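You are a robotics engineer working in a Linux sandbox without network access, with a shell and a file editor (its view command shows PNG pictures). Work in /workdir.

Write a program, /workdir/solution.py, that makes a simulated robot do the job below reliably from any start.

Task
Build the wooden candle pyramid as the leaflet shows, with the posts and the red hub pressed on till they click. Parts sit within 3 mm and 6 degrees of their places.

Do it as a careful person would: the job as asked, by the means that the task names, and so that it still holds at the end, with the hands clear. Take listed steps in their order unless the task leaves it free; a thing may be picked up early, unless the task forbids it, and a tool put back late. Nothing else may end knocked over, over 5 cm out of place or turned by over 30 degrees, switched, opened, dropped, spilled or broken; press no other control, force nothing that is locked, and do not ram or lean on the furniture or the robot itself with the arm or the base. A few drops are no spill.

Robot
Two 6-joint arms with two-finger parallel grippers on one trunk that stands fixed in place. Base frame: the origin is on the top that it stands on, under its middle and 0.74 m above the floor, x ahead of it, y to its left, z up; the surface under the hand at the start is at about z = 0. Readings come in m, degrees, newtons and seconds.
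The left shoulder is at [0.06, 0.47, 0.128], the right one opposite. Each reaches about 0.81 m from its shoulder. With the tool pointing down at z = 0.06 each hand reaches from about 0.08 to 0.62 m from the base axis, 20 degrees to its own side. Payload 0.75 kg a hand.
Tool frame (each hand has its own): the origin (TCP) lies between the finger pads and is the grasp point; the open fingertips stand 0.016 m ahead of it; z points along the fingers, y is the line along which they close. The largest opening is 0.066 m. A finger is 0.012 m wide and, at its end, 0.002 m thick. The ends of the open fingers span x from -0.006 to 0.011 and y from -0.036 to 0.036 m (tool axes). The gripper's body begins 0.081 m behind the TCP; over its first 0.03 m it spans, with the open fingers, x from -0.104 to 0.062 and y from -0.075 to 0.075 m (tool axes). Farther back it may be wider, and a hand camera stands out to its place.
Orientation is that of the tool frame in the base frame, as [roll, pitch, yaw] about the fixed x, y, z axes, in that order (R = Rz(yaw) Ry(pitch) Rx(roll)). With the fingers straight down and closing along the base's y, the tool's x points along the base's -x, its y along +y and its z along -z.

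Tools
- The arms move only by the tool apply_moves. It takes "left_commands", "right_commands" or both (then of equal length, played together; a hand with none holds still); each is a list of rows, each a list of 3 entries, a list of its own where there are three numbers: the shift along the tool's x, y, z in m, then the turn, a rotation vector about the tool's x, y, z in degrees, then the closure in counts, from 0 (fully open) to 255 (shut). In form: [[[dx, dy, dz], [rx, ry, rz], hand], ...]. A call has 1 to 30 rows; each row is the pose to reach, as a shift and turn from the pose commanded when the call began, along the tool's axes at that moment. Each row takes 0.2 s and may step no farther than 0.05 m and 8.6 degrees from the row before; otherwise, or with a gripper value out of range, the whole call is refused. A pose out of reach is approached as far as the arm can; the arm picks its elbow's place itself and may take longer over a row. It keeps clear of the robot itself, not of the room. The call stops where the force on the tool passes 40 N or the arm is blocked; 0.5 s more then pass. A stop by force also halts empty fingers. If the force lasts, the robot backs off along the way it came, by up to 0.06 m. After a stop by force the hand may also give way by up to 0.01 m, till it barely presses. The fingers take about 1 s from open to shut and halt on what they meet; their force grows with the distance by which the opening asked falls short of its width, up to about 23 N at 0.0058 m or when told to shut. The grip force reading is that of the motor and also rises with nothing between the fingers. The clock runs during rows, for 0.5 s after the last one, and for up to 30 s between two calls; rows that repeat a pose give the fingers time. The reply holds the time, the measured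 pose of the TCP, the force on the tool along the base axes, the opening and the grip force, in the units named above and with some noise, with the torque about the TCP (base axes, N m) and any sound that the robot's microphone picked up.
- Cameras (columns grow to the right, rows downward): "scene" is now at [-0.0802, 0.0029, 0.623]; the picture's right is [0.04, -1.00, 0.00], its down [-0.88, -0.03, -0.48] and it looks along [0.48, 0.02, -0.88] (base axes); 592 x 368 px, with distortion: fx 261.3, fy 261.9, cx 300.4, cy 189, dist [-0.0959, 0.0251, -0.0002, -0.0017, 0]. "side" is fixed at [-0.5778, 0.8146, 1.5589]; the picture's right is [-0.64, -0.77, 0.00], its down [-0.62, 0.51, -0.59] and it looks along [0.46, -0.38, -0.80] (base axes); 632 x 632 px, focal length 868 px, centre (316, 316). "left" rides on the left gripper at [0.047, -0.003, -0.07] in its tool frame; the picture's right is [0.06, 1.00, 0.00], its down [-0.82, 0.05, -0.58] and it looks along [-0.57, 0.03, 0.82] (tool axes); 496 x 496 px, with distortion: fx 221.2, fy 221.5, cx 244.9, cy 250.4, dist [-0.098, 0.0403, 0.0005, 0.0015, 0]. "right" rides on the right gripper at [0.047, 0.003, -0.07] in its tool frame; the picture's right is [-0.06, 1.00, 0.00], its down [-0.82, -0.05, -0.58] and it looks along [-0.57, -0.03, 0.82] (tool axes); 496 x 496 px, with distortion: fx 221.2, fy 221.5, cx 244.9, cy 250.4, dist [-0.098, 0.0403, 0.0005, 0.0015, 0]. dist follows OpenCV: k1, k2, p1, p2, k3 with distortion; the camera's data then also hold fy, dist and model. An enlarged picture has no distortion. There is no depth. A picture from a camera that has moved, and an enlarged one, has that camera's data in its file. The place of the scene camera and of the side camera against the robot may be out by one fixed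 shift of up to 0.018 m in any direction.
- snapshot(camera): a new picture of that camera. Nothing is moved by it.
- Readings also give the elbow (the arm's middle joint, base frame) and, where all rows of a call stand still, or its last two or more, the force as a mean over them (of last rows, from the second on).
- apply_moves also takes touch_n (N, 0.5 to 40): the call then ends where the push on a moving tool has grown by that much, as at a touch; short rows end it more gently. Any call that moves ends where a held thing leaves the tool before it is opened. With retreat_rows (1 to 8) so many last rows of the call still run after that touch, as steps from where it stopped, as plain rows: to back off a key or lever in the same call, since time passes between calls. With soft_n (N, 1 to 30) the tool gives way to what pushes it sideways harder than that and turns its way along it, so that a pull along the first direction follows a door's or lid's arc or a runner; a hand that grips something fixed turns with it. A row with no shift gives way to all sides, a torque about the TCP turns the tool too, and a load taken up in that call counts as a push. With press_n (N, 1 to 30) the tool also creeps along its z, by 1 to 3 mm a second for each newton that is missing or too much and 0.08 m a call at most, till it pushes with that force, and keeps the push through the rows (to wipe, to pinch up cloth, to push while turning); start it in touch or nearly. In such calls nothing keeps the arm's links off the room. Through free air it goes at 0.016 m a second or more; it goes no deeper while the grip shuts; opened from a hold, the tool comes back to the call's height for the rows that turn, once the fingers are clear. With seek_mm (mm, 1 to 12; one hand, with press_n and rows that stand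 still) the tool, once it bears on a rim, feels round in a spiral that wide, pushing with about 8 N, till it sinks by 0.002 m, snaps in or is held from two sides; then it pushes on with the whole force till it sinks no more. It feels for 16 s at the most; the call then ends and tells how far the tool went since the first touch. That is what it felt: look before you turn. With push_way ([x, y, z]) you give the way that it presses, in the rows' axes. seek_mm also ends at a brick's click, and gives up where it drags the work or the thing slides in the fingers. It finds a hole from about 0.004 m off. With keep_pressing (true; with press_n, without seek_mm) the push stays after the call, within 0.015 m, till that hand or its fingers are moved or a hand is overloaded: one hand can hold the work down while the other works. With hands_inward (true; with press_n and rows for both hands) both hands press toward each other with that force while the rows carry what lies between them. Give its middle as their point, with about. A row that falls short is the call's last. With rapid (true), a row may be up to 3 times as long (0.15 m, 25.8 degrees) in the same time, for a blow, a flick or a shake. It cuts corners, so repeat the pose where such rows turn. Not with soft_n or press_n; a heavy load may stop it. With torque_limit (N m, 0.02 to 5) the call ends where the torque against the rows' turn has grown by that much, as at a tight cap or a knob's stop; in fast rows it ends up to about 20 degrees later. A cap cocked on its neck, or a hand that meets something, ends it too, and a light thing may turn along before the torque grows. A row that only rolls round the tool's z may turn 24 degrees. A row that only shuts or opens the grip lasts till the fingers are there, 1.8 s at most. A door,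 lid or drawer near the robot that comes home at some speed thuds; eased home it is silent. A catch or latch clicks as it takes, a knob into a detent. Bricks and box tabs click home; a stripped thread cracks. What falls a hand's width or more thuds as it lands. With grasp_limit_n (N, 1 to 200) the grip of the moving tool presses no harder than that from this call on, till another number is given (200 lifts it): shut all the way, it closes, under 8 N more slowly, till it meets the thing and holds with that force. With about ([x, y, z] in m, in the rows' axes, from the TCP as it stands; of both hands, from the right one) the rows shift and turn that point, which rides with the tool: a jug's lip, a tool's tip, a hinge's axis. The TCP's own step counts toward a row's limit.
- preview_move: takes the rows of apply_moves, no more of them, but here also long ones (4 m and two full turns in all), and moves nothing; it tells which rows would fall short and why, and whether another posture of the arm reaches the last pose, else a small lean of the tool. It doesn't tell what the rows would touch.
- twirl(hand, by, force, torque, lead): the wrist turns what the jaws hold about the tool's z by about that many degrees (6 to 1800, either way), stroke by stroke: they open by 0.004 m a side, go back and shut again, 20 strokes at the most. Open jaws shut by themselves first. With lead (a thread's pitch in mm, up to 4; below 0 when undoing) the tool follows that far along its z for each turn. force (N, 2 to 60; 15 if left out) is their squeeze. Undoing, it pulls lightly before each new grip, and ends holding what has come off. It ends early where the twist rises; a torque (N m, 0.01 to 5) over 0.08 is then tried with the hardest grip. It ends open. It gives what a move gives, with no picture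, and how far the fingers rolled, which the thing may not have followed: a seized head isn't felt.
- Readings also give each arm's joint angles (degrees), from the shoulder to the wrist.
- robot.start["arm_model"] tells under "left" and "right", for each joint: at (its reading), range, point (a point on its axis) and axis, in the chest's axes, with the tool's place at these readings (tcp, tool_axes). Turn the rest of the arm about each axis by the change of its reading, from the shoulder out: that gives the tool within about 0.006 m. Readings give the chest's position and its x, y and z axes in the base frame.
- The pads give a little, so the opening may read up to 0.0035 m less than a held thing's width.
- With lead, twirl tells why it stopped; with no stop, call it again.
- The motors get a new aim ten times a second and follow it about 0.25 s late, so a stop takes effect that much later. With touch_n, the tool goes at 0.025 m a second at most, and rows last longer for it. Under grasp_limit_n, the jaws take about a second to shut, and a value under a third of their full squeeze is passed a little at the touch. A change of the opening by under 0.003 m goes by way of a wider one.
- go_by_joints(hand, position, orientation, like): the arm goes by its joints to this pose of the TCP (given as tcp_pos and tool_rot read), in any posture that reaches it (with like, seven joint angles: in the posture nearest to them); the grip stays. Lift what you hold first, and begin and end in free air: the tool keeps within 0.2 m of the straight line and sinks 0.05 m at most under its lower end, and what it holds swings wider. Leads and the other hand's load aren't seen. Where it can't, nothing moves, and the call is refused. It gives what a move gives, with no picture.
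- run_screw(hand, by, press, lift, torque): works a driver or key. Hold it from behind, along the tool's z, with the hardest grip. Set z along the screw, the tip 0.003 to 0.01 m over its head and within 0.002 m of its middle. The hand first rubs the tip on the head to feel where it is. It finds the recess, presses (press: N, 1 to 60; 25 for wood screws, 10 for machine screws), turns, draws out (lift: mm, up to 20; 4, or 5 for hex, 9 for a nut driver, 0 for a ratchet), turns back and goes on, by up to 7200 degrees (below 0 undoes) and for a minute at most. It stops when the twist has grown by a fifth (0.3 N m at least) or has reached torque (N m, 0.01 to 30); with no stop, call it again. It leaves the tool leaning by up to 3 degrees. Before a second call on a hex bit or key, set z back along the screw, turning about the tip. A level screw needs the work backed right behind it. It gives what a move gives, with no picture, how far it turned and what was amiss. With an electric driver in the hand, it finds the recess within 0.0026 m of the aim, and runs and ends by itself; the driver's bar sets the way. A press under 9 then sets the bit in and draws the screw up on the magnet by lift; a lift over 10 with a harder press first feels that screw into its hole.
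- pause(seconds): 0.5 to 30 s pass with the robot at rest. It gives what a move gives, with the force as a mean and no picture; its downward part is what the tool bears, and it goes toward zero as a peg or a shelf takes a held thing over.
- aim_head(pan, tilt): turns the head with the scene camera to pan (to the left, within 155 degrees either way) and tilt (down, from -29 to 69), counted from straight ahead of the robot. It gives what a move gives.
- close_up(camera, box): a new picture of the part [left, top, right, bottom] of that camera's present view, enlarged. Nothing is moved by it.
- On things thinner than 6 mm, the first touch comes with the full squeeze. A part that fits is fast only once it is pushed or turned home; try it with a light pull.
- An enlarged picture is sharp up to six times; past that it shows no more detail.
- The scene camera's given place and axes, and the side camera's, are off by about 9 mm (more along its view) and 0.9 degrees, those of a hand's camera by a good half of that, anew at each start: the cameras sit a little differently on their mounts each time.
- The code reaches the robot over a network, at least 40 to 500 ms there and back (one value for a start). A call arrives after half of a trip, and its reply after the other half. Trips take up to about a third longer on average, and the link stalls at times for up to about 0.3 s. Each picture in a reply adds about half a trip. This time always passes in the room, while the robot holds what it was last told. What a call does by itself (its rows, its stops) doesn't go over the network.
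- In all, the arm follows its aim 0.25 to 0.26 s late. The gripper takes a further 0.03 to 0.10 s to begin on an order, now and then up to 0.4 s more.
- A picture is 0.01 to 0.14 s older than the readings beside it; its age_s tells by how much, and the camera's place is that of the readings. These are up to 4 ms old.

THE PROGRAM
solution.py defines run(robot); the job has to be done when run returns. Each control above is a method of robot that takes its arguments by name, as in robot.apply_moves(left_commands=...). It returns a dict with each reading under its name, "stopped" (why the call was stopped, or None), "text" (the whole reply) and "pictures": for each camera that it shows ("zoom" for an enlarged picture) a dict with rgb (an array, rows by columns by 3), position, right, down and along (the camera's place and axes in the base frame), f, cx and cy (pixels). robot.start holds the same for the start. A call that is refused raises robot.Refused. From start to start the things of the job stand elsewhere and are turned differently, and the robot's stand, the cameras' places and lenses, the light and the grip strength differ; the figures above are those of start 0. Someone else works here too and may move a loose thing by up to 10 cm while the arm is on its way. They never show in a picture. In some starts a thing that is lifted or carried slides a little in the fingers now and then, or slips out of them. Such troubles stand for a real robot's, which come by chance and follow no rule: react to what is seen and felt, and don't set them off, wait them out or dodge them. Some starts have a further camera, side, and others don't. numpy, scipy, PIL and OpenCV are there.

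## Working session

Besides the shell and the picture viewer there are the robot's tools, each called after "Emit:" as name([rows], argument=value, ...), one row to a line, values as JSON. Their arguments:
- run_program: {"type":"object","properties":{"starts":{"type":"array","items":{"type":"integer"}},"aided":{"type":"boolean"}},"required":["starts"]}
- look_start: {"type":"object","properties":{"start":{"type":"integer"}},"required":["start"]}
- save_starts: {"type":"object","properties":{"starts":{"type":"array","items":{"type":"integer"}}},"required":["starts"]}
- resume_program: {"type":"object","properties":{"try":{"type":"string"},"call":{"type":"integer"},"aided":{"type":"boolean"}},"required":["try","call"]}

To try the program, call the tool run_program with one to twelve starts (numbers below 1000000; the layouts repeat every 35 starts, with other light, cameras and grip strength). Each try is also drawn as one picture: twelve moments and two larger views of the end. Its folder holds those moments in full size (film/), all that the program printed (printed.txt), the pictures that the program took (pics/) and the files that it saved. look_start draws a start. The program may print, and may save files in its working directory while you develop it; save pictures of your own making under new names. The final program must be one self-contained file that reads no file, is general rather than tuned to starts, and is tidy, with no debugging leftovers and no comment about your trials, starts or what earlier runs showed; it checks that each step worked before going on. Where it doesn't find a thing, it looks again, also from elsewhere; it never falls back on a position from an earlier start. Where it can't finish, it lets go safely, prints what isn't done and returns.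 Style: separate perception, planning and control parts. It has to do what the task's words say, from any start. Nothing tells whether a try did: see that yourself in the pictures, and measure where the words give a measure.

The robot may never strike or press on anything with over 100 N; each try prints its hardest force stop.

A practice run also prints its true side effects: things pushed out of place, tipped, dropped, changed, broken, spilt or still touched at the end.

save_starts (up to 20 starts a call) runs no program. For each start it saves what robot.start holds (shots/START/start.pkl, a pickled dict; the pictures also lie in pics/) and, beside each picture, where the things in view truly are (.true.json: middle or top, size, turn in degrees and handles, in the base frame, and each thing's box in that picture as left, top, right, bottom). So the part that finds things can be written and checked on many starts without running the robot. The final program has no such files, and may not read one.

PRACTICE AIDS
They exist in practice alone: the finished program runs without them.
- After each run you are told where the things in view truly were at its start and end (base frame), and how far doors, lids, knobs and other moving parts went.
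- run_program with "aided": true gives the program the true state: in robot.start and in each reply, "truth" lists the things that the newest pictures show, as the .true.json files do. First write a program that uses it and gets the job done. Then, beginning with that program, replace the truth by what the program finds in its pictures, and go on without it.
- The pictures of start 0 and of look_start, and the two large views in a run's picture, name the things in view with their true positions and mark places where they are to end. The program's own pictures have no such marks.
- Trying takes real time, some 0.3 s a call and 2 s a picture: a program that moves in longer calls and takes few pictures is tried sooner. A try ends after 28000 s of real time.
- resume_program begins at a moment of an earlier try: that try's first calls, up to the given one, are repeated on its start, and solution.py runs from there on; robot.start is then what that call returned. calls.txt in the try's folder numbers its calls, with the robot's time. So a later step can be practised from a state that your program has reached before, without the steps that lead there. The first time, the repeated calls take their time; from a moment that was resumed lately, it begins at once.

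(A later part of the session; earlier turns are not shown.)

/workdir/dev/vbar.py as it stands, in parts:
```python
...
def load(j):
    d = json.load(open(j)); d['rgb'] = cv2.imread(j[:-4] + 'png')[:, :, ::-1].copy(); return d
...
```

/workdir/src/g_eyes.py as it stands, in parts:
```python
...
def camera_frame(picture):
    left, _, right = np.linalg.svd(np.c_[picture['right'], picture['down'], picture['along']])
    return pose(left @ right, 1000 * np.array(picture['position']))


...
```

Emit:
run_program(starts=[70002,70005,70008,70011,70014,70017,70020,70023,70026,70029,70032,70047])

```text
start 70002: the program ran to its end; ended at 1124 s after 624 calls; force stops 0; side effects: none; picture: runs/063_start70002/film.png
truly, at the start (base frame, m): pyramid base middle [0.341, -0.004, 0.016], turned -91.0 degrees; turntable middle [0.487, -0.293, 0.076], turned -91.0 degrees; wooden snowman middle [0.165, -0.036, 0.025], turned 133.0 degrees; wooden snowman middle [0.406, -0.15, 0.025], turned -46.0 degrees; wooden snowman middle [0.233, -0.337, 0.025], turned 131.0 degrees; small red candle middle [0.271, -0.145, 0.028], turned -17.0 degrees; small red candle middle [0.288, -0.253, 0.028], turned -54.0 degrees; red crossbar middle [0.147, 0.309, 0.006], turned 122.0 degrees; wooden vane middle [0.311, 0.346, 0.006], turned -91.0 degrees; wooden vane middle [0.493, 0.364, 0.006], turned -94.0 degrees; wooden vane middle [0.532, 0.04, 0.006], turned -103.0 degrees; wooden vane middle [0.502, 0.234, 0.006], turned -21.0 degrees; wooden vane middle [0.293, 0.179, 0.006], turned -171.0 degrees; wooden vane middle [0.137, 0.104, 0.006], turned -137.0 degrees; turned post middle [0.32, -0.205, 0.061], turned -114.0 degrees; turned post middle [0.333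, -0.363, 0.061], turned -67.0 degrees
truly, at the end (base frame, m): pyramid base middle [0.341, -0.004, 0.016], turned -91.0 degrees; turntable middle [0.341, -0.004, 0.095], turned -160.0 degrees; wooden snowman middle [0.33, 0.028, 0.052], turned 149.0 degrees; wooden snowman middle [0.318, -0.029, 0.052], turned -138.0 degrees; wooden snowman middle [0.374, -0.01, 0.052], turned 30.0 degrees; small red candle middle [0.423, -0.005, 0.046], turned -23.0 degrees; small red candle middle [0.259, -0.003, 0.046], turned -70.0 degrees; red crossbar middle [0.34, -0.004, 0.127], turned 89.0 degrees; wooden vane middle [0.396, 0.034, 0.174], turned 34.0 degrees; wooden vane middle [0.286, -0.041, 0.175], turned -146.0 degrees; wooden vane middle [0.336, 0.063, 0.174], turned 94.0 degrees; wooden vane middle [0.4, -0.033, 0.174], turned -26.0 degrees; wooden vane middle [0.346, -0.07, 0.174], turned -86.0 degrees; wooden vane middle [0.281, 0.025, 0.175], turned 154.0 degrees; turned post middle [0.34, -0.078, 0.077], turned -100.0 degrees; turned post middle [0.342, 0.07, 0.077], turned -140.0 degrees
The pyramid is built.

start 70005: the program ran to its end; ended at 902 s after 596 calls; force stops 0; side effects: none; picture: runs/063_start70005/film.png
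truly, at the start (base frame, m): pyramid base middle [0.34, 0.023, 0.016], turned -90.0 degrees; turntable middle [0.392, -0.172, 0.076], turned 84.0 degrees; wooden snowman middle [0.172, -0.112, 0.025], turned 2.0 degrees; wooden snowman middle [0.253, -0.277, 0.025], turned 160.0 degrees; wooden snowman middle [0.211, -0.425, 0.025], turned -96.0 degrees; small red candle middle [0.183, -0.042, 0.028], turned -98.0 degrees; small red candle middle [0.225, -0.143, 0.028], turned -108.0 degrees; red crossbar middle [0.276, 0.27, 0.006], turned -94.0 degrees; wooden vane middle [0.205, 0.455, 0.006], turned -142.0 degrees; wooden vane middle [0.148, 0.305, 0.006], turned -159.0 degrees; wooden vane middle [0.503, 0.492, 0.006], turned 71.0 degrees; wooden vane middle [0.11, 0.117, 0.006], turned 159.0 degrees; wooden vane middle [0.483, 0.283, 0.006], turned 47.0 degrees; wooden vane middle [0.364, 0.215, 0.02], turned -174.0 degrees; turned post middle [0.315, -0.257, 0.061], turned -66.0 degrees; turned post middle [0.415, -0.409, 0.061], turned -64.0 degrees
truly, at the end (base frame, m): pyramid base middle [0.34, 0.023, 0.016], turned -90.0 degrees; turntable middle [0.34, 0.023, 0.095], turned -161.0 degrees; wooden snowman middle [0.318, -0.003, 0.052], turned 84.0 degrees; wooden snowman middle [0.374, 0.017, 0.052], turned 15.0 degrees; wooden snowman middle [0.329, 0.056, 0.052], turned 33.0 degrees; small red candle middle [0.422, 0.023, 0.046], turned -131.0 degrees; small red candle middle [0.258, 0.023, 0.046], turned -98.0 degrees; red crossbar middle [0.34, 0.023, 0.127], turned -90.0 degrees; wooden vane middle [0.39, -0.02, 0.174], turned -41.0 degrees; wooden vane middle [0.327, -0.042, 0.174], turned -101.0 degrees; wooden vane middle [0.277,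 0.002, 0.174], turned -161.0 degrees; wooden vane middle [0.353, 0.088, 0.175], turned 79.0 degrees; wooden vane middle [0.29, 0.067, 0.174], turned 139.0 degrees; wooden vane middle [0.403, 0.045, 0.174], turned 19.0 degrees; turned post middle [0.34, 0.097, 0.077], turned 175.0 degrees; turned post middle [0.34, -0.051, 0.077], turned -19.0 degrees
The pyramid is built.

start 70008: the program ran to its end; ended at 980 s after 578 calls; force stops 0; side effects: none; picture: runs/063_start70008/film.png
truly, at the start (base frame, m): pyramid base middle [0.34, 0.023, 0.016], turned -90.0 degrees; turntable middle [0.288, -0.478, 0.076], turned 134.0 degrees; wooden snowman middle [0.513, 0.108, 0.025], turned 139.0 degrees; wooden snowman middle [0.232, -0.275, 0.025], turned 164.0 degrees; wooden snowman middle [0.265, -0.149, 0.025], turned -12.0 degrees; small red candle middle [0.414, -0.176, 0.028], turned 99.0 degrees; small red candle middle [0.484, 0.019, 0.028], turned 2.0 degrees; red crossbar middle [0.07, 0.129, 0.006], turned 87.0 degrees; wooden vane middle [0.37, 0.443, 0.02], turned 180.0 degrees; wooden vane middle [0.37, 0.393, 0.02], turned -180.0 degrees; wooden vane middle [0.208, 0.535, 0.006], turned 98.0 degrees; wooden vane middle [0.474, 0.324, 0.006], turned 49.0 degrees; wooden vane middle [0.486, 0.198, 0.006], turned -88.0 degrees; wooden vane middle [0.258, 0.234, 0.006], turned -72.0 degrees; turned post middle [0.367, -0.195, 0.061], turned -116.0 degrees; turned post middle [0.478, -0.356, 0.061], turned -89.0 degrees
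truly, at the end (base frame, m): pyramid base middle [0.34, 0.023, 0.016], turned -90.0 degrees; turntable middle [0.34, 0.023, 0.095], turned 175.0 degrees; wooden snowman middle [0.343, 0.057, 0.052], turned 34.0 degrees; wooden snowman middle [0.308, 0.009, 0.052], turned 23.0 degrees; wooden snowman middle [0.367, 0.003, 0.052], turned -138.0 degrees; small red candle middle [0.422, 0.023, 0.046], turned 167.0 degrees; small red candle middle [0.258, 0.022, 0.046], turned -15.0 degrees; red crossbar middle [0.34, 0.023, 0.127], turned 90.0 degrees; wooden vane middle [0.391, 0.065, 0.174], turned 39.0 degrees; wooden vane middle [0.402, 0.0, 0.174], turned -21.0 degrees; wooden vane middle [0.277, 0.046, 0.175], turned 159.0 degrees; wooden vane middle [0.329, 0.089, 0.174], turned 99.0 degrees; wooden vane middle [0.289, -0.019, 0.175], turned -141.0 degrees; wooden vane middle [0.351, -0.042, 0.174], turned -81.0 degrees; turned post middle [0.34, 0.097, 0.077], turned -42.0 degrees; turned post middle [0.34, -0.051, 0.077], turned -45.0 degrees
Setback: the hub is not where it was
The pyramid is built.

start 70011: the program ran to its end; ended at 1251 s after 666 calls; force stops 0; side effects: none; picture: runs/063_start70011/film.png
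truly, at the start (base frame, m): pyramid base middle [0.332, 0.03, 0.016], turned -89.0 degrees; turntable middle [0.393, -0.248, 0.076], turned 0.0 degrees; wooden snowman middle [0.371, -0.143, 0.025], turned -170.0 degrees; wooden snowman middle [0.191, -0.208, 0.025], turned 62.0 degrees; wooden snowman middle [0.212, -0.139, 0.025], turned -88.0 degrees; small red candle middle [0.109, -0.263, 0.028], turned -122.0 degrees; small red candle middle [0.284, -0.342, 0.028], turned 91.0 degrees; red crossbar middle [0.107, 0.089, 0.006], turned -113.0 degrees; wooden vane middle [0.508, 0.269, 0.006], turned -73.0 degrees; wooden vane middle [0.37, 0.393, 0.02], turned -180.0 degrees; wooden vane middle [0.34, 0.227, 0.006], turned -114.0 degrees; wooden vane middle [0.201, 0.48, 0.006], turned 43.0 degrees; wooden vane middle [0.219, 0.296, 0.006], turned 61.0 degrees; wooden vane middle [0.527, 0.123, 0.006], turned -112.0 degrees; turned post middle [0.315, -0.224, 0.061], turned -85.0 degrees; turned post middle [0.28, -0.285, 0.061], turned -95.0 degrees
truly, at the end (base frame, m): pyramid base middle [0.332, 0.03, 0.016], turned -89.0 degrees; turntable middle [0.332, 0.03, 0.095], turned 173.0 degrees; wooden snowman middle [0.336, 0.064, 0.052], turned 138.0 degrees; wooden snowman middle [0.301, 0.016, 0.052], turned 172.0 degrees; wooden snowman middle [0.359, 0.009, 0.052], turned 158.0 degrees; small red candle middle [0.415, 0.031, 0.046], turned 157.0 degrees; small red candle middle [0.25, 0.029, 0.046], turned 70.0 degrees; red crossbar middle [0.332, 0.03, 0.127], turned -89.0 degrees; wooden vane middle [0.384, 0.072, 0.174], turned 39.0 degrees; wooden vane middle [0.394, 0.007, 0.174], turned -21.0 degrees; wooden vane middle [0.281, -0.012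, 0.175], turned -141.0 degrees; wooden vane middle [0.322, 0.096, 0.174], turned 99.0 degrees; wooden vane middle [0.343, -0.035, 0.175], turned -81.0 degrees; wooden vane middle [0.27, 0.053, 0.175], turned 159.0 degrees; turned post middle [0.333, -0.044, 0.077], turned -55.0 degrees; turned post middle [0.332, 0.104, 0.077], turned -109.0 degrees
The pyramid is built.

start 70014: the program ran to its end; ended at 1175 s after 687 calls; force stops 0; side effects: none; picture: runs/063_start70014/film.png
truly, at the start (base frame, m): pyramid base middle [0.391, 0.032, 0.016], turned -90.0 degrees; turntable middle [0.566, -0.189, 0.076], turned -72.0 degrees; wooden snowman middle [0.391, -0.318, 0.025], turned 103.0 degrees; wooden snowman middle [0.162, -0.331, 0.025], turned -10.0 degrees; wooden snowman middle [0.445, -0.408, 0.025], turned -2.0 degrees; small red candle middle [0.205, -0.057, 0.028], turned -98.0 degrees; small red candle middle [0.244, -0.028, 0.028], turned 51.0 degrees; red crossbar middle [0.219, 0.206, 0.006], turned -1.0 degrees; wooden vane middle [0.317, 0.367, 0.006], turned 173.0 degrees; wooden vane middle [0.335, 0.506, 0.006], turned -142.0 degrees; wooden vane middle [0.465, 0.349, 0.006], turned 99.0 degrees; wooden vane middle [0.133, 0.344, 0.006], turned 16.0 degrees; wooden vane middle [0.134, 0.109, 0.006], turned -13.0 degrees; wooden vane middle [0.473, 0.212, 0.006], turned -98.0 degrees; turned post middle [0.329, -0.226, 0.061], turned -82.0 degrees; turned post middle [0.318, -0.316, 0.061], turned -101.0 degrees
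truly, at the end (base frame, m): pyramid base middle [0.391, 0.032, 0.016], turned -90.0 degrees; turntable middle [0.39, 0.032, 0.095], turned -140.0 degrees; wooden snowman middle [0.378, 0.0, 0.052], turned 25.0 degrees; wooden snowman middle [0.424, 0.037, 0.052], turned 94.0 degrees; wooden snowman middle [0.369, 0.058, 0.052], turned 6.0 degrees; small red candle middle [0.309, 0.032, 0.046], turned -95.0 degrees; small red candle middle [0.472, 0.032, 0.046], turned 24.0 degrees; red crossbar middle [0.391, 0.032, 0.127], turned -90.0 degrees; wooden vane middle [0.453, 0.01, 0.175], turned -20.0 degrees; wooden vane middle [0.441, 0.075, 0.174], turned 40.0 degrees; wooden vane middle [0.34, -0.011, 0.175], turned -140.0 degrees; wooden vane middle [0.379, 0.097, 0.174], turned 100.0 degrees; wooden vane middle [0.402, -0.033, 0.174], turned -80.0 degrees; wooden vane middle [0.328, 0.054, 0.175], turned 160.0 degrees; turned post middle [0.39, -0.042, 0.077], turned -82.0 degrees; turned post middle [0.391, 0.106, 0.077], turned -72.0 degrees
Setback: the candle has turned in the fingers
Setback: the crossbar is not where it was
The pyramid is built.

start 70017: the program ran to its end; ended at 1026 s after 618 calls; force stops 0; side effects: none; picture: runs/063_start70017/film.png
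truly, at the start (base frame, m): pyramid base middle [0.29, -0.005, 0.016], turned -90.0 degrees; turntable middle [0.47, -0.2, 0.076], turned -77.0 degrees; wooden snowman middle [0.349, -0.266, 0.025], turned -54.0 degrees; wooden snowman middle [0.426, -0.405, 0.025], turned -75.0 degrees; wooden snowman middle [0.232, -0.473, 0.025], turned 164.0 degrees; small red candle middle [0.502, -0.297, 0.028], turned -50.0 degrees; small red candle middle [0.209, -0.351, 0.028], turned -57.0 degrees; red crossbar middle [0.066, 0.343, 0.006], turned -167.0 degrees; wooden vane middle [0.25, 0.265, 0.006], turned 137.0 degrees; wooden vane middle [0.059, 0.222, 0.006], turned 164.0 degrees; wooden vane middle [0.438, 0.233, 0.006], turned 44.0 degrees; wooden vane middle [0.279, 0.444, 0.006], turned -52.0 degrees; wooden vane middle [0.132, -0.027, 0.006], turned 83.0 degrees; wooden vane middle [0.203, 0.183, 0.006], turned 9.0 degrees; turned post middle [0.243, -0.251, 0.061], turned -119.0 degrees; turned post middle [0.29, -0.341, 0.061], turned -93.0 degrees
truly, at the end (base frame, m): pyramid base middle [0.29, -0.005, 0.016], turned -90.0 degrees; turntable middle [0.29, -0.005, 0.095], turned 166.0 degrees; wooden snowman middle [0.315, -0.028, 0.052], turned -22.0 degrees; wooden snowman middle [0.297, 0.029, 0.052], turned 114.0 degrees; wooden snowman middle [0.257, -0.015, 0.052], turned -61.0 degrees; small red candle middle [0.208, -0.004, 0.046], turned -2.0 degrees; small red candle middle [0.372, -0.005, 0.046], turned -99.0 degrees; red crossbar middle [0.29, -0.004, 0.127], turned -90.0 degrees; wooden vane middle [0.354, 0.013, 0.175], turned 16.0 degrees; wooden vane middle [0.337, -0.051, 0.175], turned -44.0 degrees; wooden vane middle [0.242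, 0.042, 0.174], turned 136.0 degrees; wooden vane middle [0.273, -0.069, 0.174], turned -104.0 degrees; wooden vane middle [0.307, 0.06, 0.175], turned 76.0 degrees; wooden vane middle [0.226, -0.022, 0.175], turned -164.0 degrees; turned post middle [0.29, -0.079, 0.077], turned -104.0 degrees; turned post middle [0.291, 0.069, 0.077], turned -64.0 degrees
The pyramid is built.

start 70020: the program ran to its end; ended at 1098 s after 642 calls; force stops 0; side effects: none; picture: runs/063_start70020/film.png
truly, at the start (base frame, m): pyramid base middle [0.218, -0.091, 0.016], turned -6.0 degrees; turntable middle [0.388, -0.58, 0.076], turned 161.0 degrees; wooden snowman middle [0.429, -0.297, 0.025], turned 5.0 degrees; wooden snowman middle [0.521, -0.36, 0.025], turned 45.0 degrees; wooden snowman middle [0.206, -0.459, 0.01], turned 72.0 degrees; small red candle middle [0.334, -0.475, 0.028], turned 30.0 degrees; small red candle middle [0.213, -0.477, 0.028], turned -23.0 degrees; red crossbar middle [0.072, 0.215, 0.006], turned 148.0 degrees; wooden vane middle [0.214, 0.319, 0.006], turned -81.0 degrees; wooden vane middle [0.466, 0.203, 0.006], turned -108.0 degrees; wooden vane middle [0.241, 0.117, 0.006], turned 90.0 degrees; wooden vane middle [0.299, 0.283, 0.006], turned -84.0 degrees; wooden vane middle [0.451, 0.05, 0.006], turned 78.0 degrees; wooden vane middle [0.393, -0.08, 0.006], turned 42.0 degrees; turned post middle [0.243, -0.292, 0.061], turned -74.0 degrees; turned post middle [0.33, -0.386, 0.061], turned -64.0 degrees
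truly, at the end (base frame, m): pyramid base middle [0.219, -0.091, 0.016], turned -6.0 degrees; turntable middle [0.218, -0.091, 0.095], turned 113.0 degrees; wooden snowman middle [0.25, -0.078, 0.052], turned 148.0 degrees; wooden snowman middle [0.191, -0.071, 0.052], turned 52.0 degrees; wooden snowman middle [0.214, -0.125, 0.052], turned -127.0 degrees; small red candle middle [0.227, -0.009, 0.046], turned 79.0 degrees; small red candle middle [0.21, -0.173, 0.046], turned 0.0 degrees; red crossbar middle [0.218, -0.091, 0.127], turned -6.0 degrees; wooden vane middle [0.259, -0.144, 0.174], turned -52.0 degrees; wooden vane middle [0.178, -0.039, 0.174], turned 128.0 degrees; wooden vane middle [0.244, -0.03, 0.175], turned 68.0 degrees; wooden vane middle [0.153, -0.1, 0.175], turned -172.0 degrees; wooden vane middle [0.193, -0.153, 0.174], turned -112.0 degrees; wooden vane middle [0.284, -0.083, 0.174], turned 8.0 degrees; turned post middle [0.292, -0.099, 0.077], turned -95.0 degrees; turned post middle [0.145, -0.083, 0.077], turned -13.0 degrees
The pyramid is built.

start 70023: the program ran to its end; ended at 1058 s after 634 calls; force stops 0; side effects: none; picture: runs/063_start70023/film.png
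truly, at the start (base frame, m): pyramid base middle [0.321, 0.042, 0.016], turned -91.0 degrees; turntable middle [0.425, -0.16, 0.076], turned -102.0 degrees; wooden snowman middle [0.504, 0.094, 0.025], turned -108.0 degrees; wooden snowman middle [0.297, -0.219, 0.025], turned -94.0 degrees; wooden snowman middle [0.198, -0.416, 0.025], turned -108.0 degrees; small red candle middle [0.558, -0.23, 0.028], turned 161.0 degrees; small red candle middle [0.329, -0.158, 0.028], turned -90.0 degrees; red crossbar middle [0.251, 0.274, 0.006], turned -94.0 degrees; wooden vane middle [0.303, 0.496, 0.006], turned -141.0 degrees; wooden vane middle [0.104, 0.129, 0.006], turned 140.0 degrees; wooden vane middle [0.519, 0.501, 0.006], turned 82.0 degrees; wooden vane middle [0.354, 0.33, 0.02], turned 177.0 degrees; wooden vane middle [0.351, 0.28, 0.02], turned 177.0 degrees; wooden vane middle [0.497, 0.288, 0.006], turned -125.0 degrees; turned post middle [0.235, -0.213, 0.061], turned -82.0 degrees; turned post middle [0.477, -0.339, 0.061], turned -69.0 degrees
truly, at the end (base frame, m): pyramid base middle [0.321, 0.041, 0.016], turned -91.0 degrees; turntable middle [0.321, 0.042, 0.095], turned -178.0 degrees; wooden snowman middle [0.351, 0.025, 0.052], turned 26.0 degrees; wooden snowman middle [0.321, 0.076, 0.052], turned 87.0 degrees; wooden snowman middle [0.292, 0.024, 0.052], turned 124.0 degrees; small red candle middle [0.239, 0.043, 0.046], turned -151.0 degrees; small red candle middle [0.403, 0.04, 0.046], turned -51.0 degrees; red crossbar middle [0.321, 0.042, 0.127], turned -91.0 degrees; wooden vane middle [0.385, 0.062, 0.174], turned 17.0 degrees; wooden vane middle [0.335, 0.107, 0.175], turned 77.0 degrees; wooden vane middle [0.258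, 0.022, 0.174], turned -163.0 degrees; wooden vane middle [0.37, -0.003, 0.175], turned -43.0 degrees; wooden vane middle [0.307, -0.023, 0.175], turned -103.0 degrees; wooden vane middle [0.272, 0.087, 0.174], turned 137.0 degrees; turned post middle [0.323, 0.115, 0.077], turned -99.0 degrees; turned post middle [0.32, -0.033, 0.077], turned -25.0 degrees
Setback: the vane or its seat has shifted
Setback: the vane or its seat has shifted
Setback: the vane or its seat has shifted
Setback: the vane or its seat has shifted
The pyramid is built.

start 70026: the program ran to its end; ended at 1224 s after 614 calls; force stops 0; side effects: none; picture: runs/063_start70026/film.png
truly, at the start (base frame, m): pyramid base middle [0.256, -0.097, 0.016], turned -82.0 degrees; turntable middle [0.499, -0.201, 0.076], turned -94.0 degrees; wooden snowman middle [0.196, -0.377, 0.025], turned -41.0 degrees; wooden snowman middle [0.367, -0.353, 0.025], turned -72.0 degrees; wooden snowman middle [0.187, -0.266, 0.025], turned 91.0 degrees; small red candle middle [0.079, -0.231, 0.028], turned -23.0 degrees; small red candle middle [0.558, -0.443, 0.028], turned -156.0 degrees; red crossbar middle [0.088, 0.128, 0.006], turned -175.0 degrees; wooden vane middle [0.457, 0.406, 0.006], turned -115.0 degrees; wooden vane middle [0.32, 0.293, 0.02], turned -180.0 degrees; wooden vane middle [0.32, 0.243, 0.02], turned -180.0 degrees; wooden vane middle [0.427, 0.259, 0.006], turned -101.0 degrees; wooden vane middle [0.291, 0.125, 0.006], turned 68.0 degrees; wooden vane middle [0.041, 0.248, 0.006], turned 169.0 degrees; turned post middle [0.233, -0.294, 0.061], turned -86.0 degrees; turned post middle [0.377, -0.429, 0.061], turned -50.0 degrees
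truly, at the end (base frame, m): pyramid base middle [0.256, -0.097, 0.016], turned -83.0 degrees; turntable middle [0.256, -0.097, 0.095], turned 173.0 degrees; wooden snowman middle [0.224, -0.11, 0.052], turned 27.0 degrees; wooden snowman middle [0.283, -0.117, 0.052], turned 128.0 degrees; wooden snowman middle [0.26, -0.063, 0.052], turned 38.0 degrees; small red candle middle [0.338, -0.086, 0.046], turned -61.0 degrees; small red candle middle [0.175, -0.107, 0.046], turned -91.0 degrees; red crossbar middle [0.256, -0.096, 0.127], turned 97.0 degrees; wooden vane middle [0.317, -0.071, 0.174], turned 23.0 degrees; wooden vane middle [0.203, -0.057, 0.174], turned 143.0 degrees; wooden vane middle [0.195, -0.122, 0.174], turned -157.0 degrees; wooden vane middle [0.264, -0.031, 0.174], turned 83.0 degrees; wooden vane middle [0.309, -0.136, 0.174], turned -37.0 degrees; wooden vane middle [0.247, -0.162, 0.174], turned -97.0 degrees; turned post middle [0.266, -0.17, 0.077], turned -79.0 degrees; turned post middle [0.246, -0.024, 0.077], turned 18.0 degrees
Setback: the snowman has turned in the fingers
The pyramid is built.

start 70029: the program ran to its end; ended at 1087 s after 587 calls; force stops 0; side effects: none; picture: runs/063_start70029/film.png
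truly, at the start (base frame, m): pyramid base middle [0.385, 0.027, 0.016], turned 83.0 degrees; turntable middle [0.619, -0.143, 0.076], turned -40.0 degrees; wooden snowman middle [0.499, -0.308, 0.025], turned 88.0 degrees; wooden snowman middle [0.293, -0.237, 0.025], turned -121.0 degrees; wooden snowman middle [0.304, -0.34, 0.025], turned 49.0 degrees; small red candle middle [0.507, -0.358, 0.028], turned 126.0 degrees; small red candle middle [0.121, -0.286, 0.028], turned 26.0 degrees; red crossbar middle [0.146, 0.181, 0.006], turned 109.0 degrees; wooden vane middle [0.247, 0.275, 0.006], turned -83.0 degrees; wooden vane middle [0.487, 0.255, 0.006], turned 128.0 degrees; wooden vane middle [0.319, 0.37, 0.006], turned 77.0 degrees; wooden vane middle [0.307, 0.542, 0.006], turned 72.0 degrees; wooden vane middle [0.37, 0.243, 0.02], turned 180.0 degrees; wooden vane middle [0.37, 0.193, 0.02], turned 180.0 degrees; turned post middle [0.401, -0.247, 0.061], turned -97.0 degrees; turned post middle [0.455, -0.407, 0.061], turned -122.0 degrees
truly, at the end (base frame, m): pyramid base middle [0.385, 0.027, 0.016], turned 83.0 degrees; turntable middle [0.385, 0.027, 0.095], turned -114.0 degrees; wooden snowman middle [0.354, 0.041, 0.052], turned 166.0 degrees; wooden snowman middle [0.413, 0.047, 0.052], turned -164.0 degrees; wooden snowman middle [0.388, -0.007, 0.052], turned 108.0 degrees; small red candle middle [0.304, 0.037, 0.046], turned 174.0 degrees; small red candle middle [0.467, 0.017, 0.046], turned 167.0 degrees; red crossbar middle [0.385, 0.027, 0.127], turned 83.0 degrees; wooden vane middle [0.439, 0.066, 0.174], turned 36.0 degrees; wooden vane middle [0.446, 0.0, 0.174], turned -24.0 degrees; wooden vane middle [0.324, 0.054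, 0.175], turned 156.0 degrees; wooden vane middle [0.332, -0.012, 0.175], turned -144.0 degrees; wooden vane middle [0.392, -0.039, 0.174], turned -84.0 degrees; wooden vane middle [0.378, 0.093, 0.174], turned 96.0 degrees; turned post middle [0.376, -0.046, 0.077], turned -77.0 degrees; turned post middle [0.395, 0.1, 0.077], turned -40.0 degrees
The pyramid is built.

start 70032: the program ran to its end; ended at 1002 s after 572 calls; force stops 0; side effects: none; picture: runs/063_start70032/film.png
truly, at the start (base frame, m): pyramid base middle [0.351, 0.04, 0.016], turned -91.0 degrees; turntable middle [0.426, -0.189, 0.076], turned -143.0 degrees; wooden snowman middle [0.499, 0.044, 0.025], turned -107.0 degrees; wooden snowman middle [0.132, -0.315, 0.025], turned 33.0 degrees; wooden snowman middle [0.476, -0.337, 0.025], turned 71.0 degrees; small red candle middle [0.313, -0.458, 0.028], turned 177.0 degrees; small red candle middle [0.318, -0.295, 0.028], turned -121.0 degrees; red crossbar middle [0.114, 0.183, 0.006], turned 2.0 degrees; wooden vane middle [0.303, 0.455, 0.006], turned 151.0 degrees; wooden vane middle [0.478, 0.379, 0.006], turned 114.0 degrees; wooden vane middle [0.088, 0.311, 0.006], turned 114.0 degrees; wooden vane middle [0.37, 0.293, 0.02], turned -180.0 degrees; wooden vane middle [0.37, 0.243, 0.02], turned 180.0 degrees; wooden vane middle [0.5, 0.216, 0.006], turned -153.0 degrees; turned post middle [0.275, -0.154, 0.061], turned -76.0 degrees; turned post middle [0.374, -0.388, 0.061], turned -74.0 degrees
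truly, at the end (base frame, m): pyramid base middle [0.351, 0.04, 0.016], turned -91.0 degrees; turntable middle [0.351, 0.04, 0.095], turned 134.0 degrees; wooden snowman middle [0.318, 0.05, 0.052], turned -150.0 degrees; wooden snowman middle [0.376, 0.064, 0.052], turned 13.0 degrees; wooden snowman middle [0.36, 0.007, 0.052], turned 159.0 degrees; small red candle middle [0.433, 0.038, 0.046], turned -1.0 degrees; small red candle middle [0.269, 0.042, 0.046], turned -94.0 degrees; red crossbar middle [0.351, 0.04, 0.127], turned -91.0 degrees; wooden vane middle [0.287, 0.058, 0.175], turned 164.0 degrees; wooden vane middle [0.335, 0.105, 0.174], turned 104.0 degrees; wooden vane middle [0.367, -0.024, 0.175], turned -76.0 degrees; wooden vane middle [0.399, 0.086, 0.174], turned 44.0 degrees; wooden vane middle [0.415, 0.022, 0.175], turned -16.0 degrees; wooden vane middle [0.304, -0.006, 0.175], turned -136.0 degrees; turned post middle [0.35, -0.034, 0.077], turned -78.0 degrees; turned post middle [0.353, 0.114, 0.077], turned 13.0 degrees
The pyramid is built.

start 70047: the program ran to its end; ended at 872 s after 583 calls; force stops 0; side effects: none; picture: runs/063_start70047/film.png
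truly, at the start (base frame, m): pyramid base middle [0.214, -0.001, 0.016], turned 80.0 degrees; turntable middle [0.408, -0.141, 0.076], turned 92.0 degrees; wooden snowman middle [0.465, 0.01, 0.025], turned 59.0 degrees; wooden snowman middle [0.139, -0.357, 0.025], turned -72.0 degrees; wooden snowman middle [0.212, -0.463, 0.025], turned 40.0 degrees; small red candle middle [0.161, -0.15, 0.028], turned 21.0 degrees; small red candle middle [0.405, 0.086, 0.028], turned 115.0 degrees; red crossbar middle [0.182, 0.271, 0.006], turned 123.0 degrees; wooden vane middle [0.224, 0.484, 0.006], turned 20.0 degrees; wooden vane middle [0.489, 0.145, 0.006], turned 122.0 degrees; wooden vane middle [0.356, 0.339, 0.02], turned 176.0 degrees; wooden vane middle [0.493, 0.406, 0.006], turned 54.0 degrees; wooden vane middle [0.349, 0.239, 0.02], turned 176.0 degrees; wooden vane middle [0.346, 0.189, 0.02], turned 176.0 degrees; turned post middle [0.264, -0.175, 0.061], turned -99.0 degrees; turned post middle [0.339, -0.323, 0.061], turned -93.0 degrees
truly, at the end (base frame, m): pyramid base middle [0.214, -0.001, 0.016], turned 80.0 degrees; turntable middle [0.214, -0.001, 0.095], turned 32.0 degrees; wooden snowman middle [0.179, -0.002, 0.052], turned 31.0 degrees; wooden snowman middle [0.23, 0.029, 0.052], turned -175.0 degrees; wooden snowman middle [0.232, -0.03, 0.052], turned -123.0 degrees; small red candle middle [0.295, -0.015, 0.046], turned -22.0 degrees; small red candle middle [0.133, 0.013, 0.046], turned 69.0 degrees; red crossbar middle [0.213, -0.001, 0.127], turned 80.0 degrees; wooden vane middle [0.154, 0.029, 0.175], turned 153.0 degrees; wooden vane middle [0.269, 0.035, 0.174], turned 33.0 degrees; wooden vane middle [0.273, -0.031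, 0.174], turned -27.0 degrees; wooden vane middle [0.21, 0.065, 0.174], turned 93.0 degrees; wooden vane middle [0.217, -0.067, 0.175], turned -87.0 degrees; wooden vane middle [0.158, -0.037, 0.175], turned -147.0 degrees; turned post middle [0.227, 0.072, 0.077], turned -110.0 degrees; turned post middle [0.201, -0.074, 0.077], turned -46.0 degrees
The pyramid is built.
```

```bash
cd /workdir; python - <<'E'
import glob,json,cv2,numpy as np
tiles=[]
for s,p in ((70007,(0.404,0.035)),(70028,(0.297,0.04))):
    fs=sorted(glob.glob(f'runs/062_start{s}/pics/*.png'))
    got=[]
    for f in fs:
        j=json.load(open(f[:-4]+'.json'))
        im=cv2.imread(f)
        if im.shape[0]!=496: continue
        def pr(P):
            d=np.array(P)-np.array(j['position'])
            z=d@np.array(j['along'])
            return np.array([j['cx']+j['f']*(d@np.array(j['right']))/z, j['cy']+j['f']*(d@np.array(j['down']))/z]),z
        u,z=pr([p[0],p[1],0.046])
        if z>0.03 and 20<u[0]<476 and 20<u[1]<476: got.append((f,u,im))
    print(s,[g[0].split('/')[-1][:3] for g in got])
    for f,u,im in got[-4:]:
        im=im.copy(); cv2.circle(im,(int(u[0]),int(u[1])),40,(255,255,0),1)
        cv2.putText(im,f'{s} '+f.split('/')[-1][:3],(3,16),0,0.55,(0,255,255),1)
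        tiles.append(cv2.resize(im,(380,380),interpolation=cv2.INTER_AREA))
while len(tiles)%4: tiles.append(np.zeros_like(tiles[0]))
cv2.imwrite('/tmp/candles.png',np.vstack([np.hstack(tiles[i:i+4]) for i in range(0,len(tiles),4)]))
im=cv2.imread('runs/063_start70002/film.png'); print(im.shape)
E
for d in runs/062_* runs/063_*; do echo $d $(grep -ci click $d/calls.txt) $(grep -ci thud $d/calls.txt) $(grep -c Setback $d/printed.txt); done; head -5 runs/063_start70002/calls.txt; cat runs/062_*/printed.txt runs/063_*/printed.txt | sort | uniq -c
```

```text
70007 ['000', '000', '039', '042', '045', '054', '057', '060', '079', '081', '086', '091', '107', '110', '122', '127', '142', '145', '158', '163', '179', '181', '192', '196', '203', '208', '211', '213', '227', '233', '235', '239', '243', '245', '256', '259', '271', '287', '289', '315', '317', '325', '327', '331', '335', '348', '350', '356', '363', '366', '370', '384', '386', '393', '395', '403', '406', '418', '431', '433', '439', '444', '458', '460', '468', '473', '536', '538', '543', '548', '582', '584', '594', '599', '652', '654', '665', '670', '703', '705', '715', '719']
70028 ['000', '000', '038', '041', '044', '053', '056', '059', '067', '069', '074', '077', '079', '090', '095', '112', '114', '123', '128', '143', '145', '161', '176', '178', '186', '190', '204', '206', '218', '235', '237', '244', '246', '256', '258', '260', '262', '273', '286', '312', '315', '317', '327', '329', '335', '337', '342', '347', '359', '362', '373', '381', '383', '388', '400', '402', '430', '432', '441', '447', '459', '461', '470', '473', '479', '484', '497', '499', '507', '512', '541', '545', '547', '554', '559', '588', '591', '593', '599', '604', '636', '638', '645', '647', '651', '656']
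(1000, 1280, 3)
runs/062_start70001 0 0 6
runs/062_start70004 0 0 2
runs/062_start70007 0 0 0
runs/062_start70010 0 0 0
runs/062_start70013 0 0 0
runs/062_start70016 0 0 0
runs/062_start70019 0 0 0
runs/062_start70022 0 0 2
runs/062_start70025 0 0 1
runs/062_start70028 0 0 1
runs/062_start70031 0 0 0
runs/062_start70034 0 0 2
runs/063_start70002 0 0 0
runs/063_start70005 0 0 0
runs/063_start70008 0 0 1
runs/063_start70011 0 0 0
runs/063_start70014 0 0 2
runs/063_start70017 0 0 0
runs/063_start70020 0 0 0
runs/063_start70023 0 0 4
runs/063_start70026 0 0 1
runs/063_start70029 0 0 0
runs/063_start70032 0 0 0
runs/063_start70047 0 0 0
1 0.9 s go_by_joints
2 5.5 s apply_moves
3 6.4 s go_by_joints
4 10.6 s apply_moves
5 12.0 s aim_head
      1 Setback: left hand out of reach, approached as far as the arm can
      2 Setback: no candle can be brought to its place
      1 Setback: the candle did not go home
      3 Setback: the candle has turned in the fingers
      2 Setback: the crossbar is not where it was
      1 Setback: the fingers missed the crossbar
      1 Setback: the fingers missed the hub
      1 Setback: the hub is not where it was
      1 Setback: the post has turned in the fingers
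      1 Setback: the right arm has no free way
      1 Setback: the snowman has turned in the fingers
      1 Setback: the snowman would not go in
      1 Setback: the turntable has turned in the fingers
      5 Setback: the vane or its seat has shifted
     24 The pyramid is built.
```

View /tmp/candles.png

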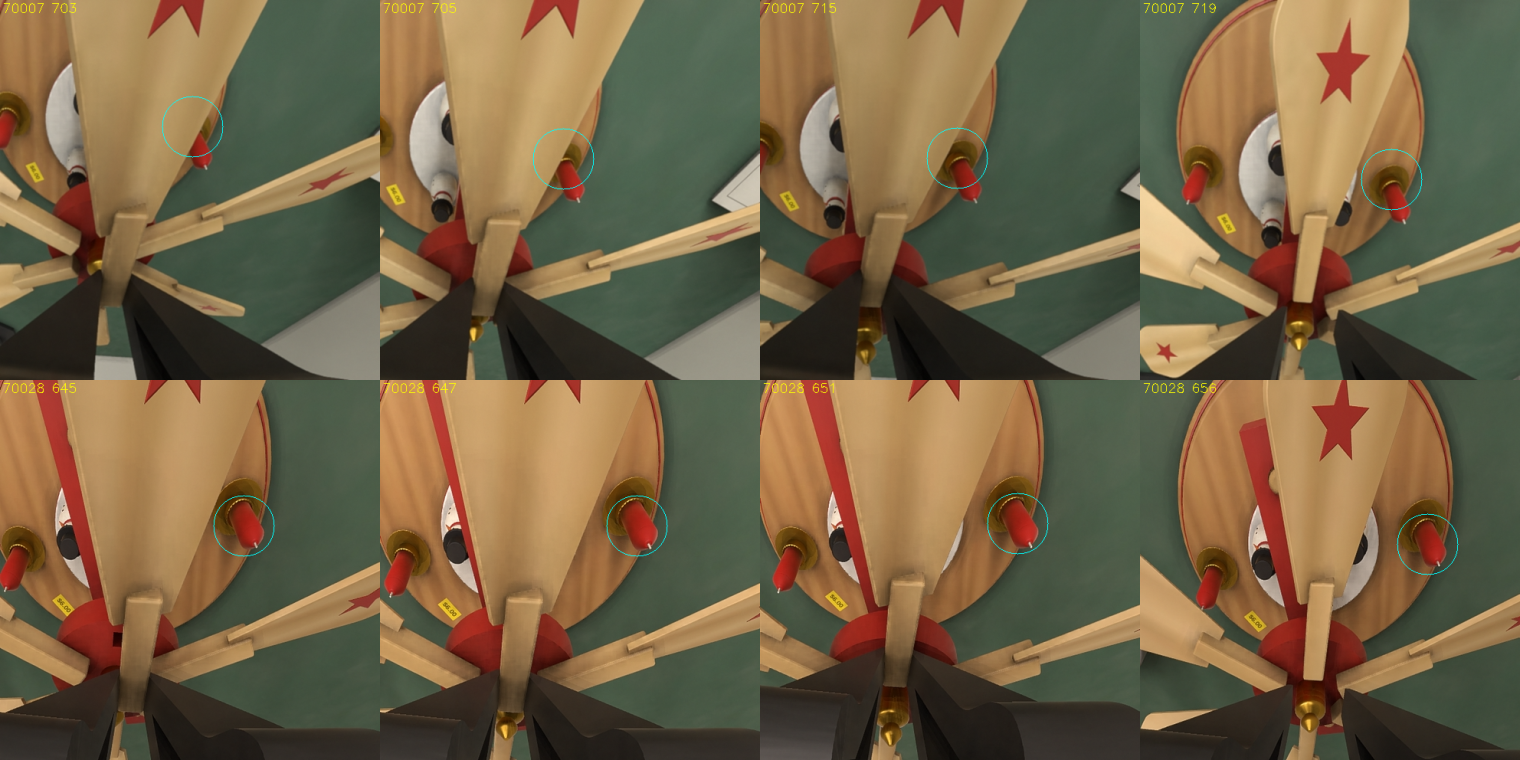

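View /workdir/runs/063_start70023/film.png

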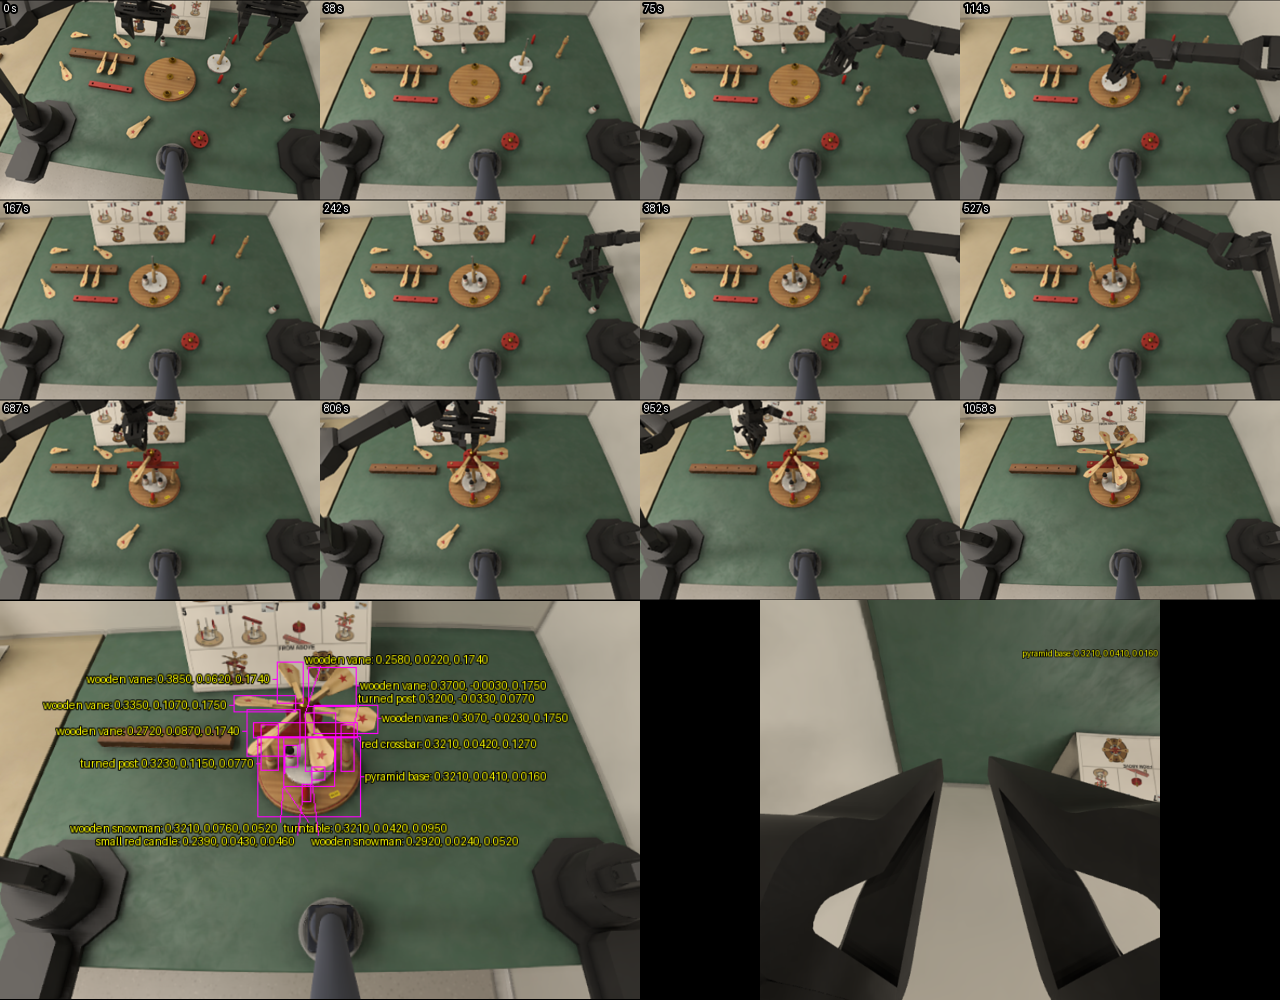

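```bash
cd /workdir; cmp solution.py runs/063_start70047/solution.py && cmp solution.py runs/062_start70001/solution.py && echo "same file as tried"; grep -n -i "click" solution.py; echo ---; grep -n -E "^import|^from|open\(|imwrite|imread|pickle|truth|np\.load|np\.save|print\(" solution.py; python -m py_compile solution.py && echo compiles
```

```text
same file as tried
884:        self.part, self.clicked = None, False
901:        return part.kind is self.kind and self.takes(part.world()) and (self.clicked or self.kind not in (POST, HUB))
1673:    def __init__(self, kind, grips, parting, rim, tips=(), clicks=False, lead=(-0.1, 0, 0)):
1674:        self.parting, self.rim, self.clicks, self.lead = parting, rim, clicks, lead
1686:    POST: Handling(POST, round_grips(52, 4, 36, 20, 56, 8), 34, 11.5, clicks=True, lead=(-0.35, 0.1, 0)),
1689:    HUB: Handling(HUB, round_grips(26, 10, 34, 20, 28, 8), 32, 12, [(0, lying(0, 28))], clicks=True),
2015:        self.robot, self.belief, self.reading, self.clicks = robot, Belief(), robot.start, 0
2027:        self.clicks += any(sound in reply['text'] for sound in ('heard: snap', 'heard: click'))
2390:        clicks = self.rig.clicks
2393:            for _ in range(10 if HANDLING[seat.kind].clicks else 3):
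2394:                if self.rig.clicks > clicks or not HANDLING[seat.kind].clicks and self.miss(hand, seat)[2] < 1:
2398:            seat.clicked = self.rig.clicks > clicks
2415:        if not seat.clicked:
2417:        if not seat.clicked and not seat.holds(hand.load):
---
2:import collections
3:import contextlib
4:import functools
5:import itertools
6:import operator
8:import cv2
9:import numpy as np
10:from scipy import ndimage
11:from scipy.sparse.csgraph import dijkstra
12:from scipy.spatial import ConvexHull
13:from scipy.spatial.distance import cdist
14:from scipy.spatial.transform import Rotation
2630:            print(f'Setback: {setback}')
2645:        print('Not done: ' + ', '.join(undone) if undone else 'The pyramid is built.')
compiles
```

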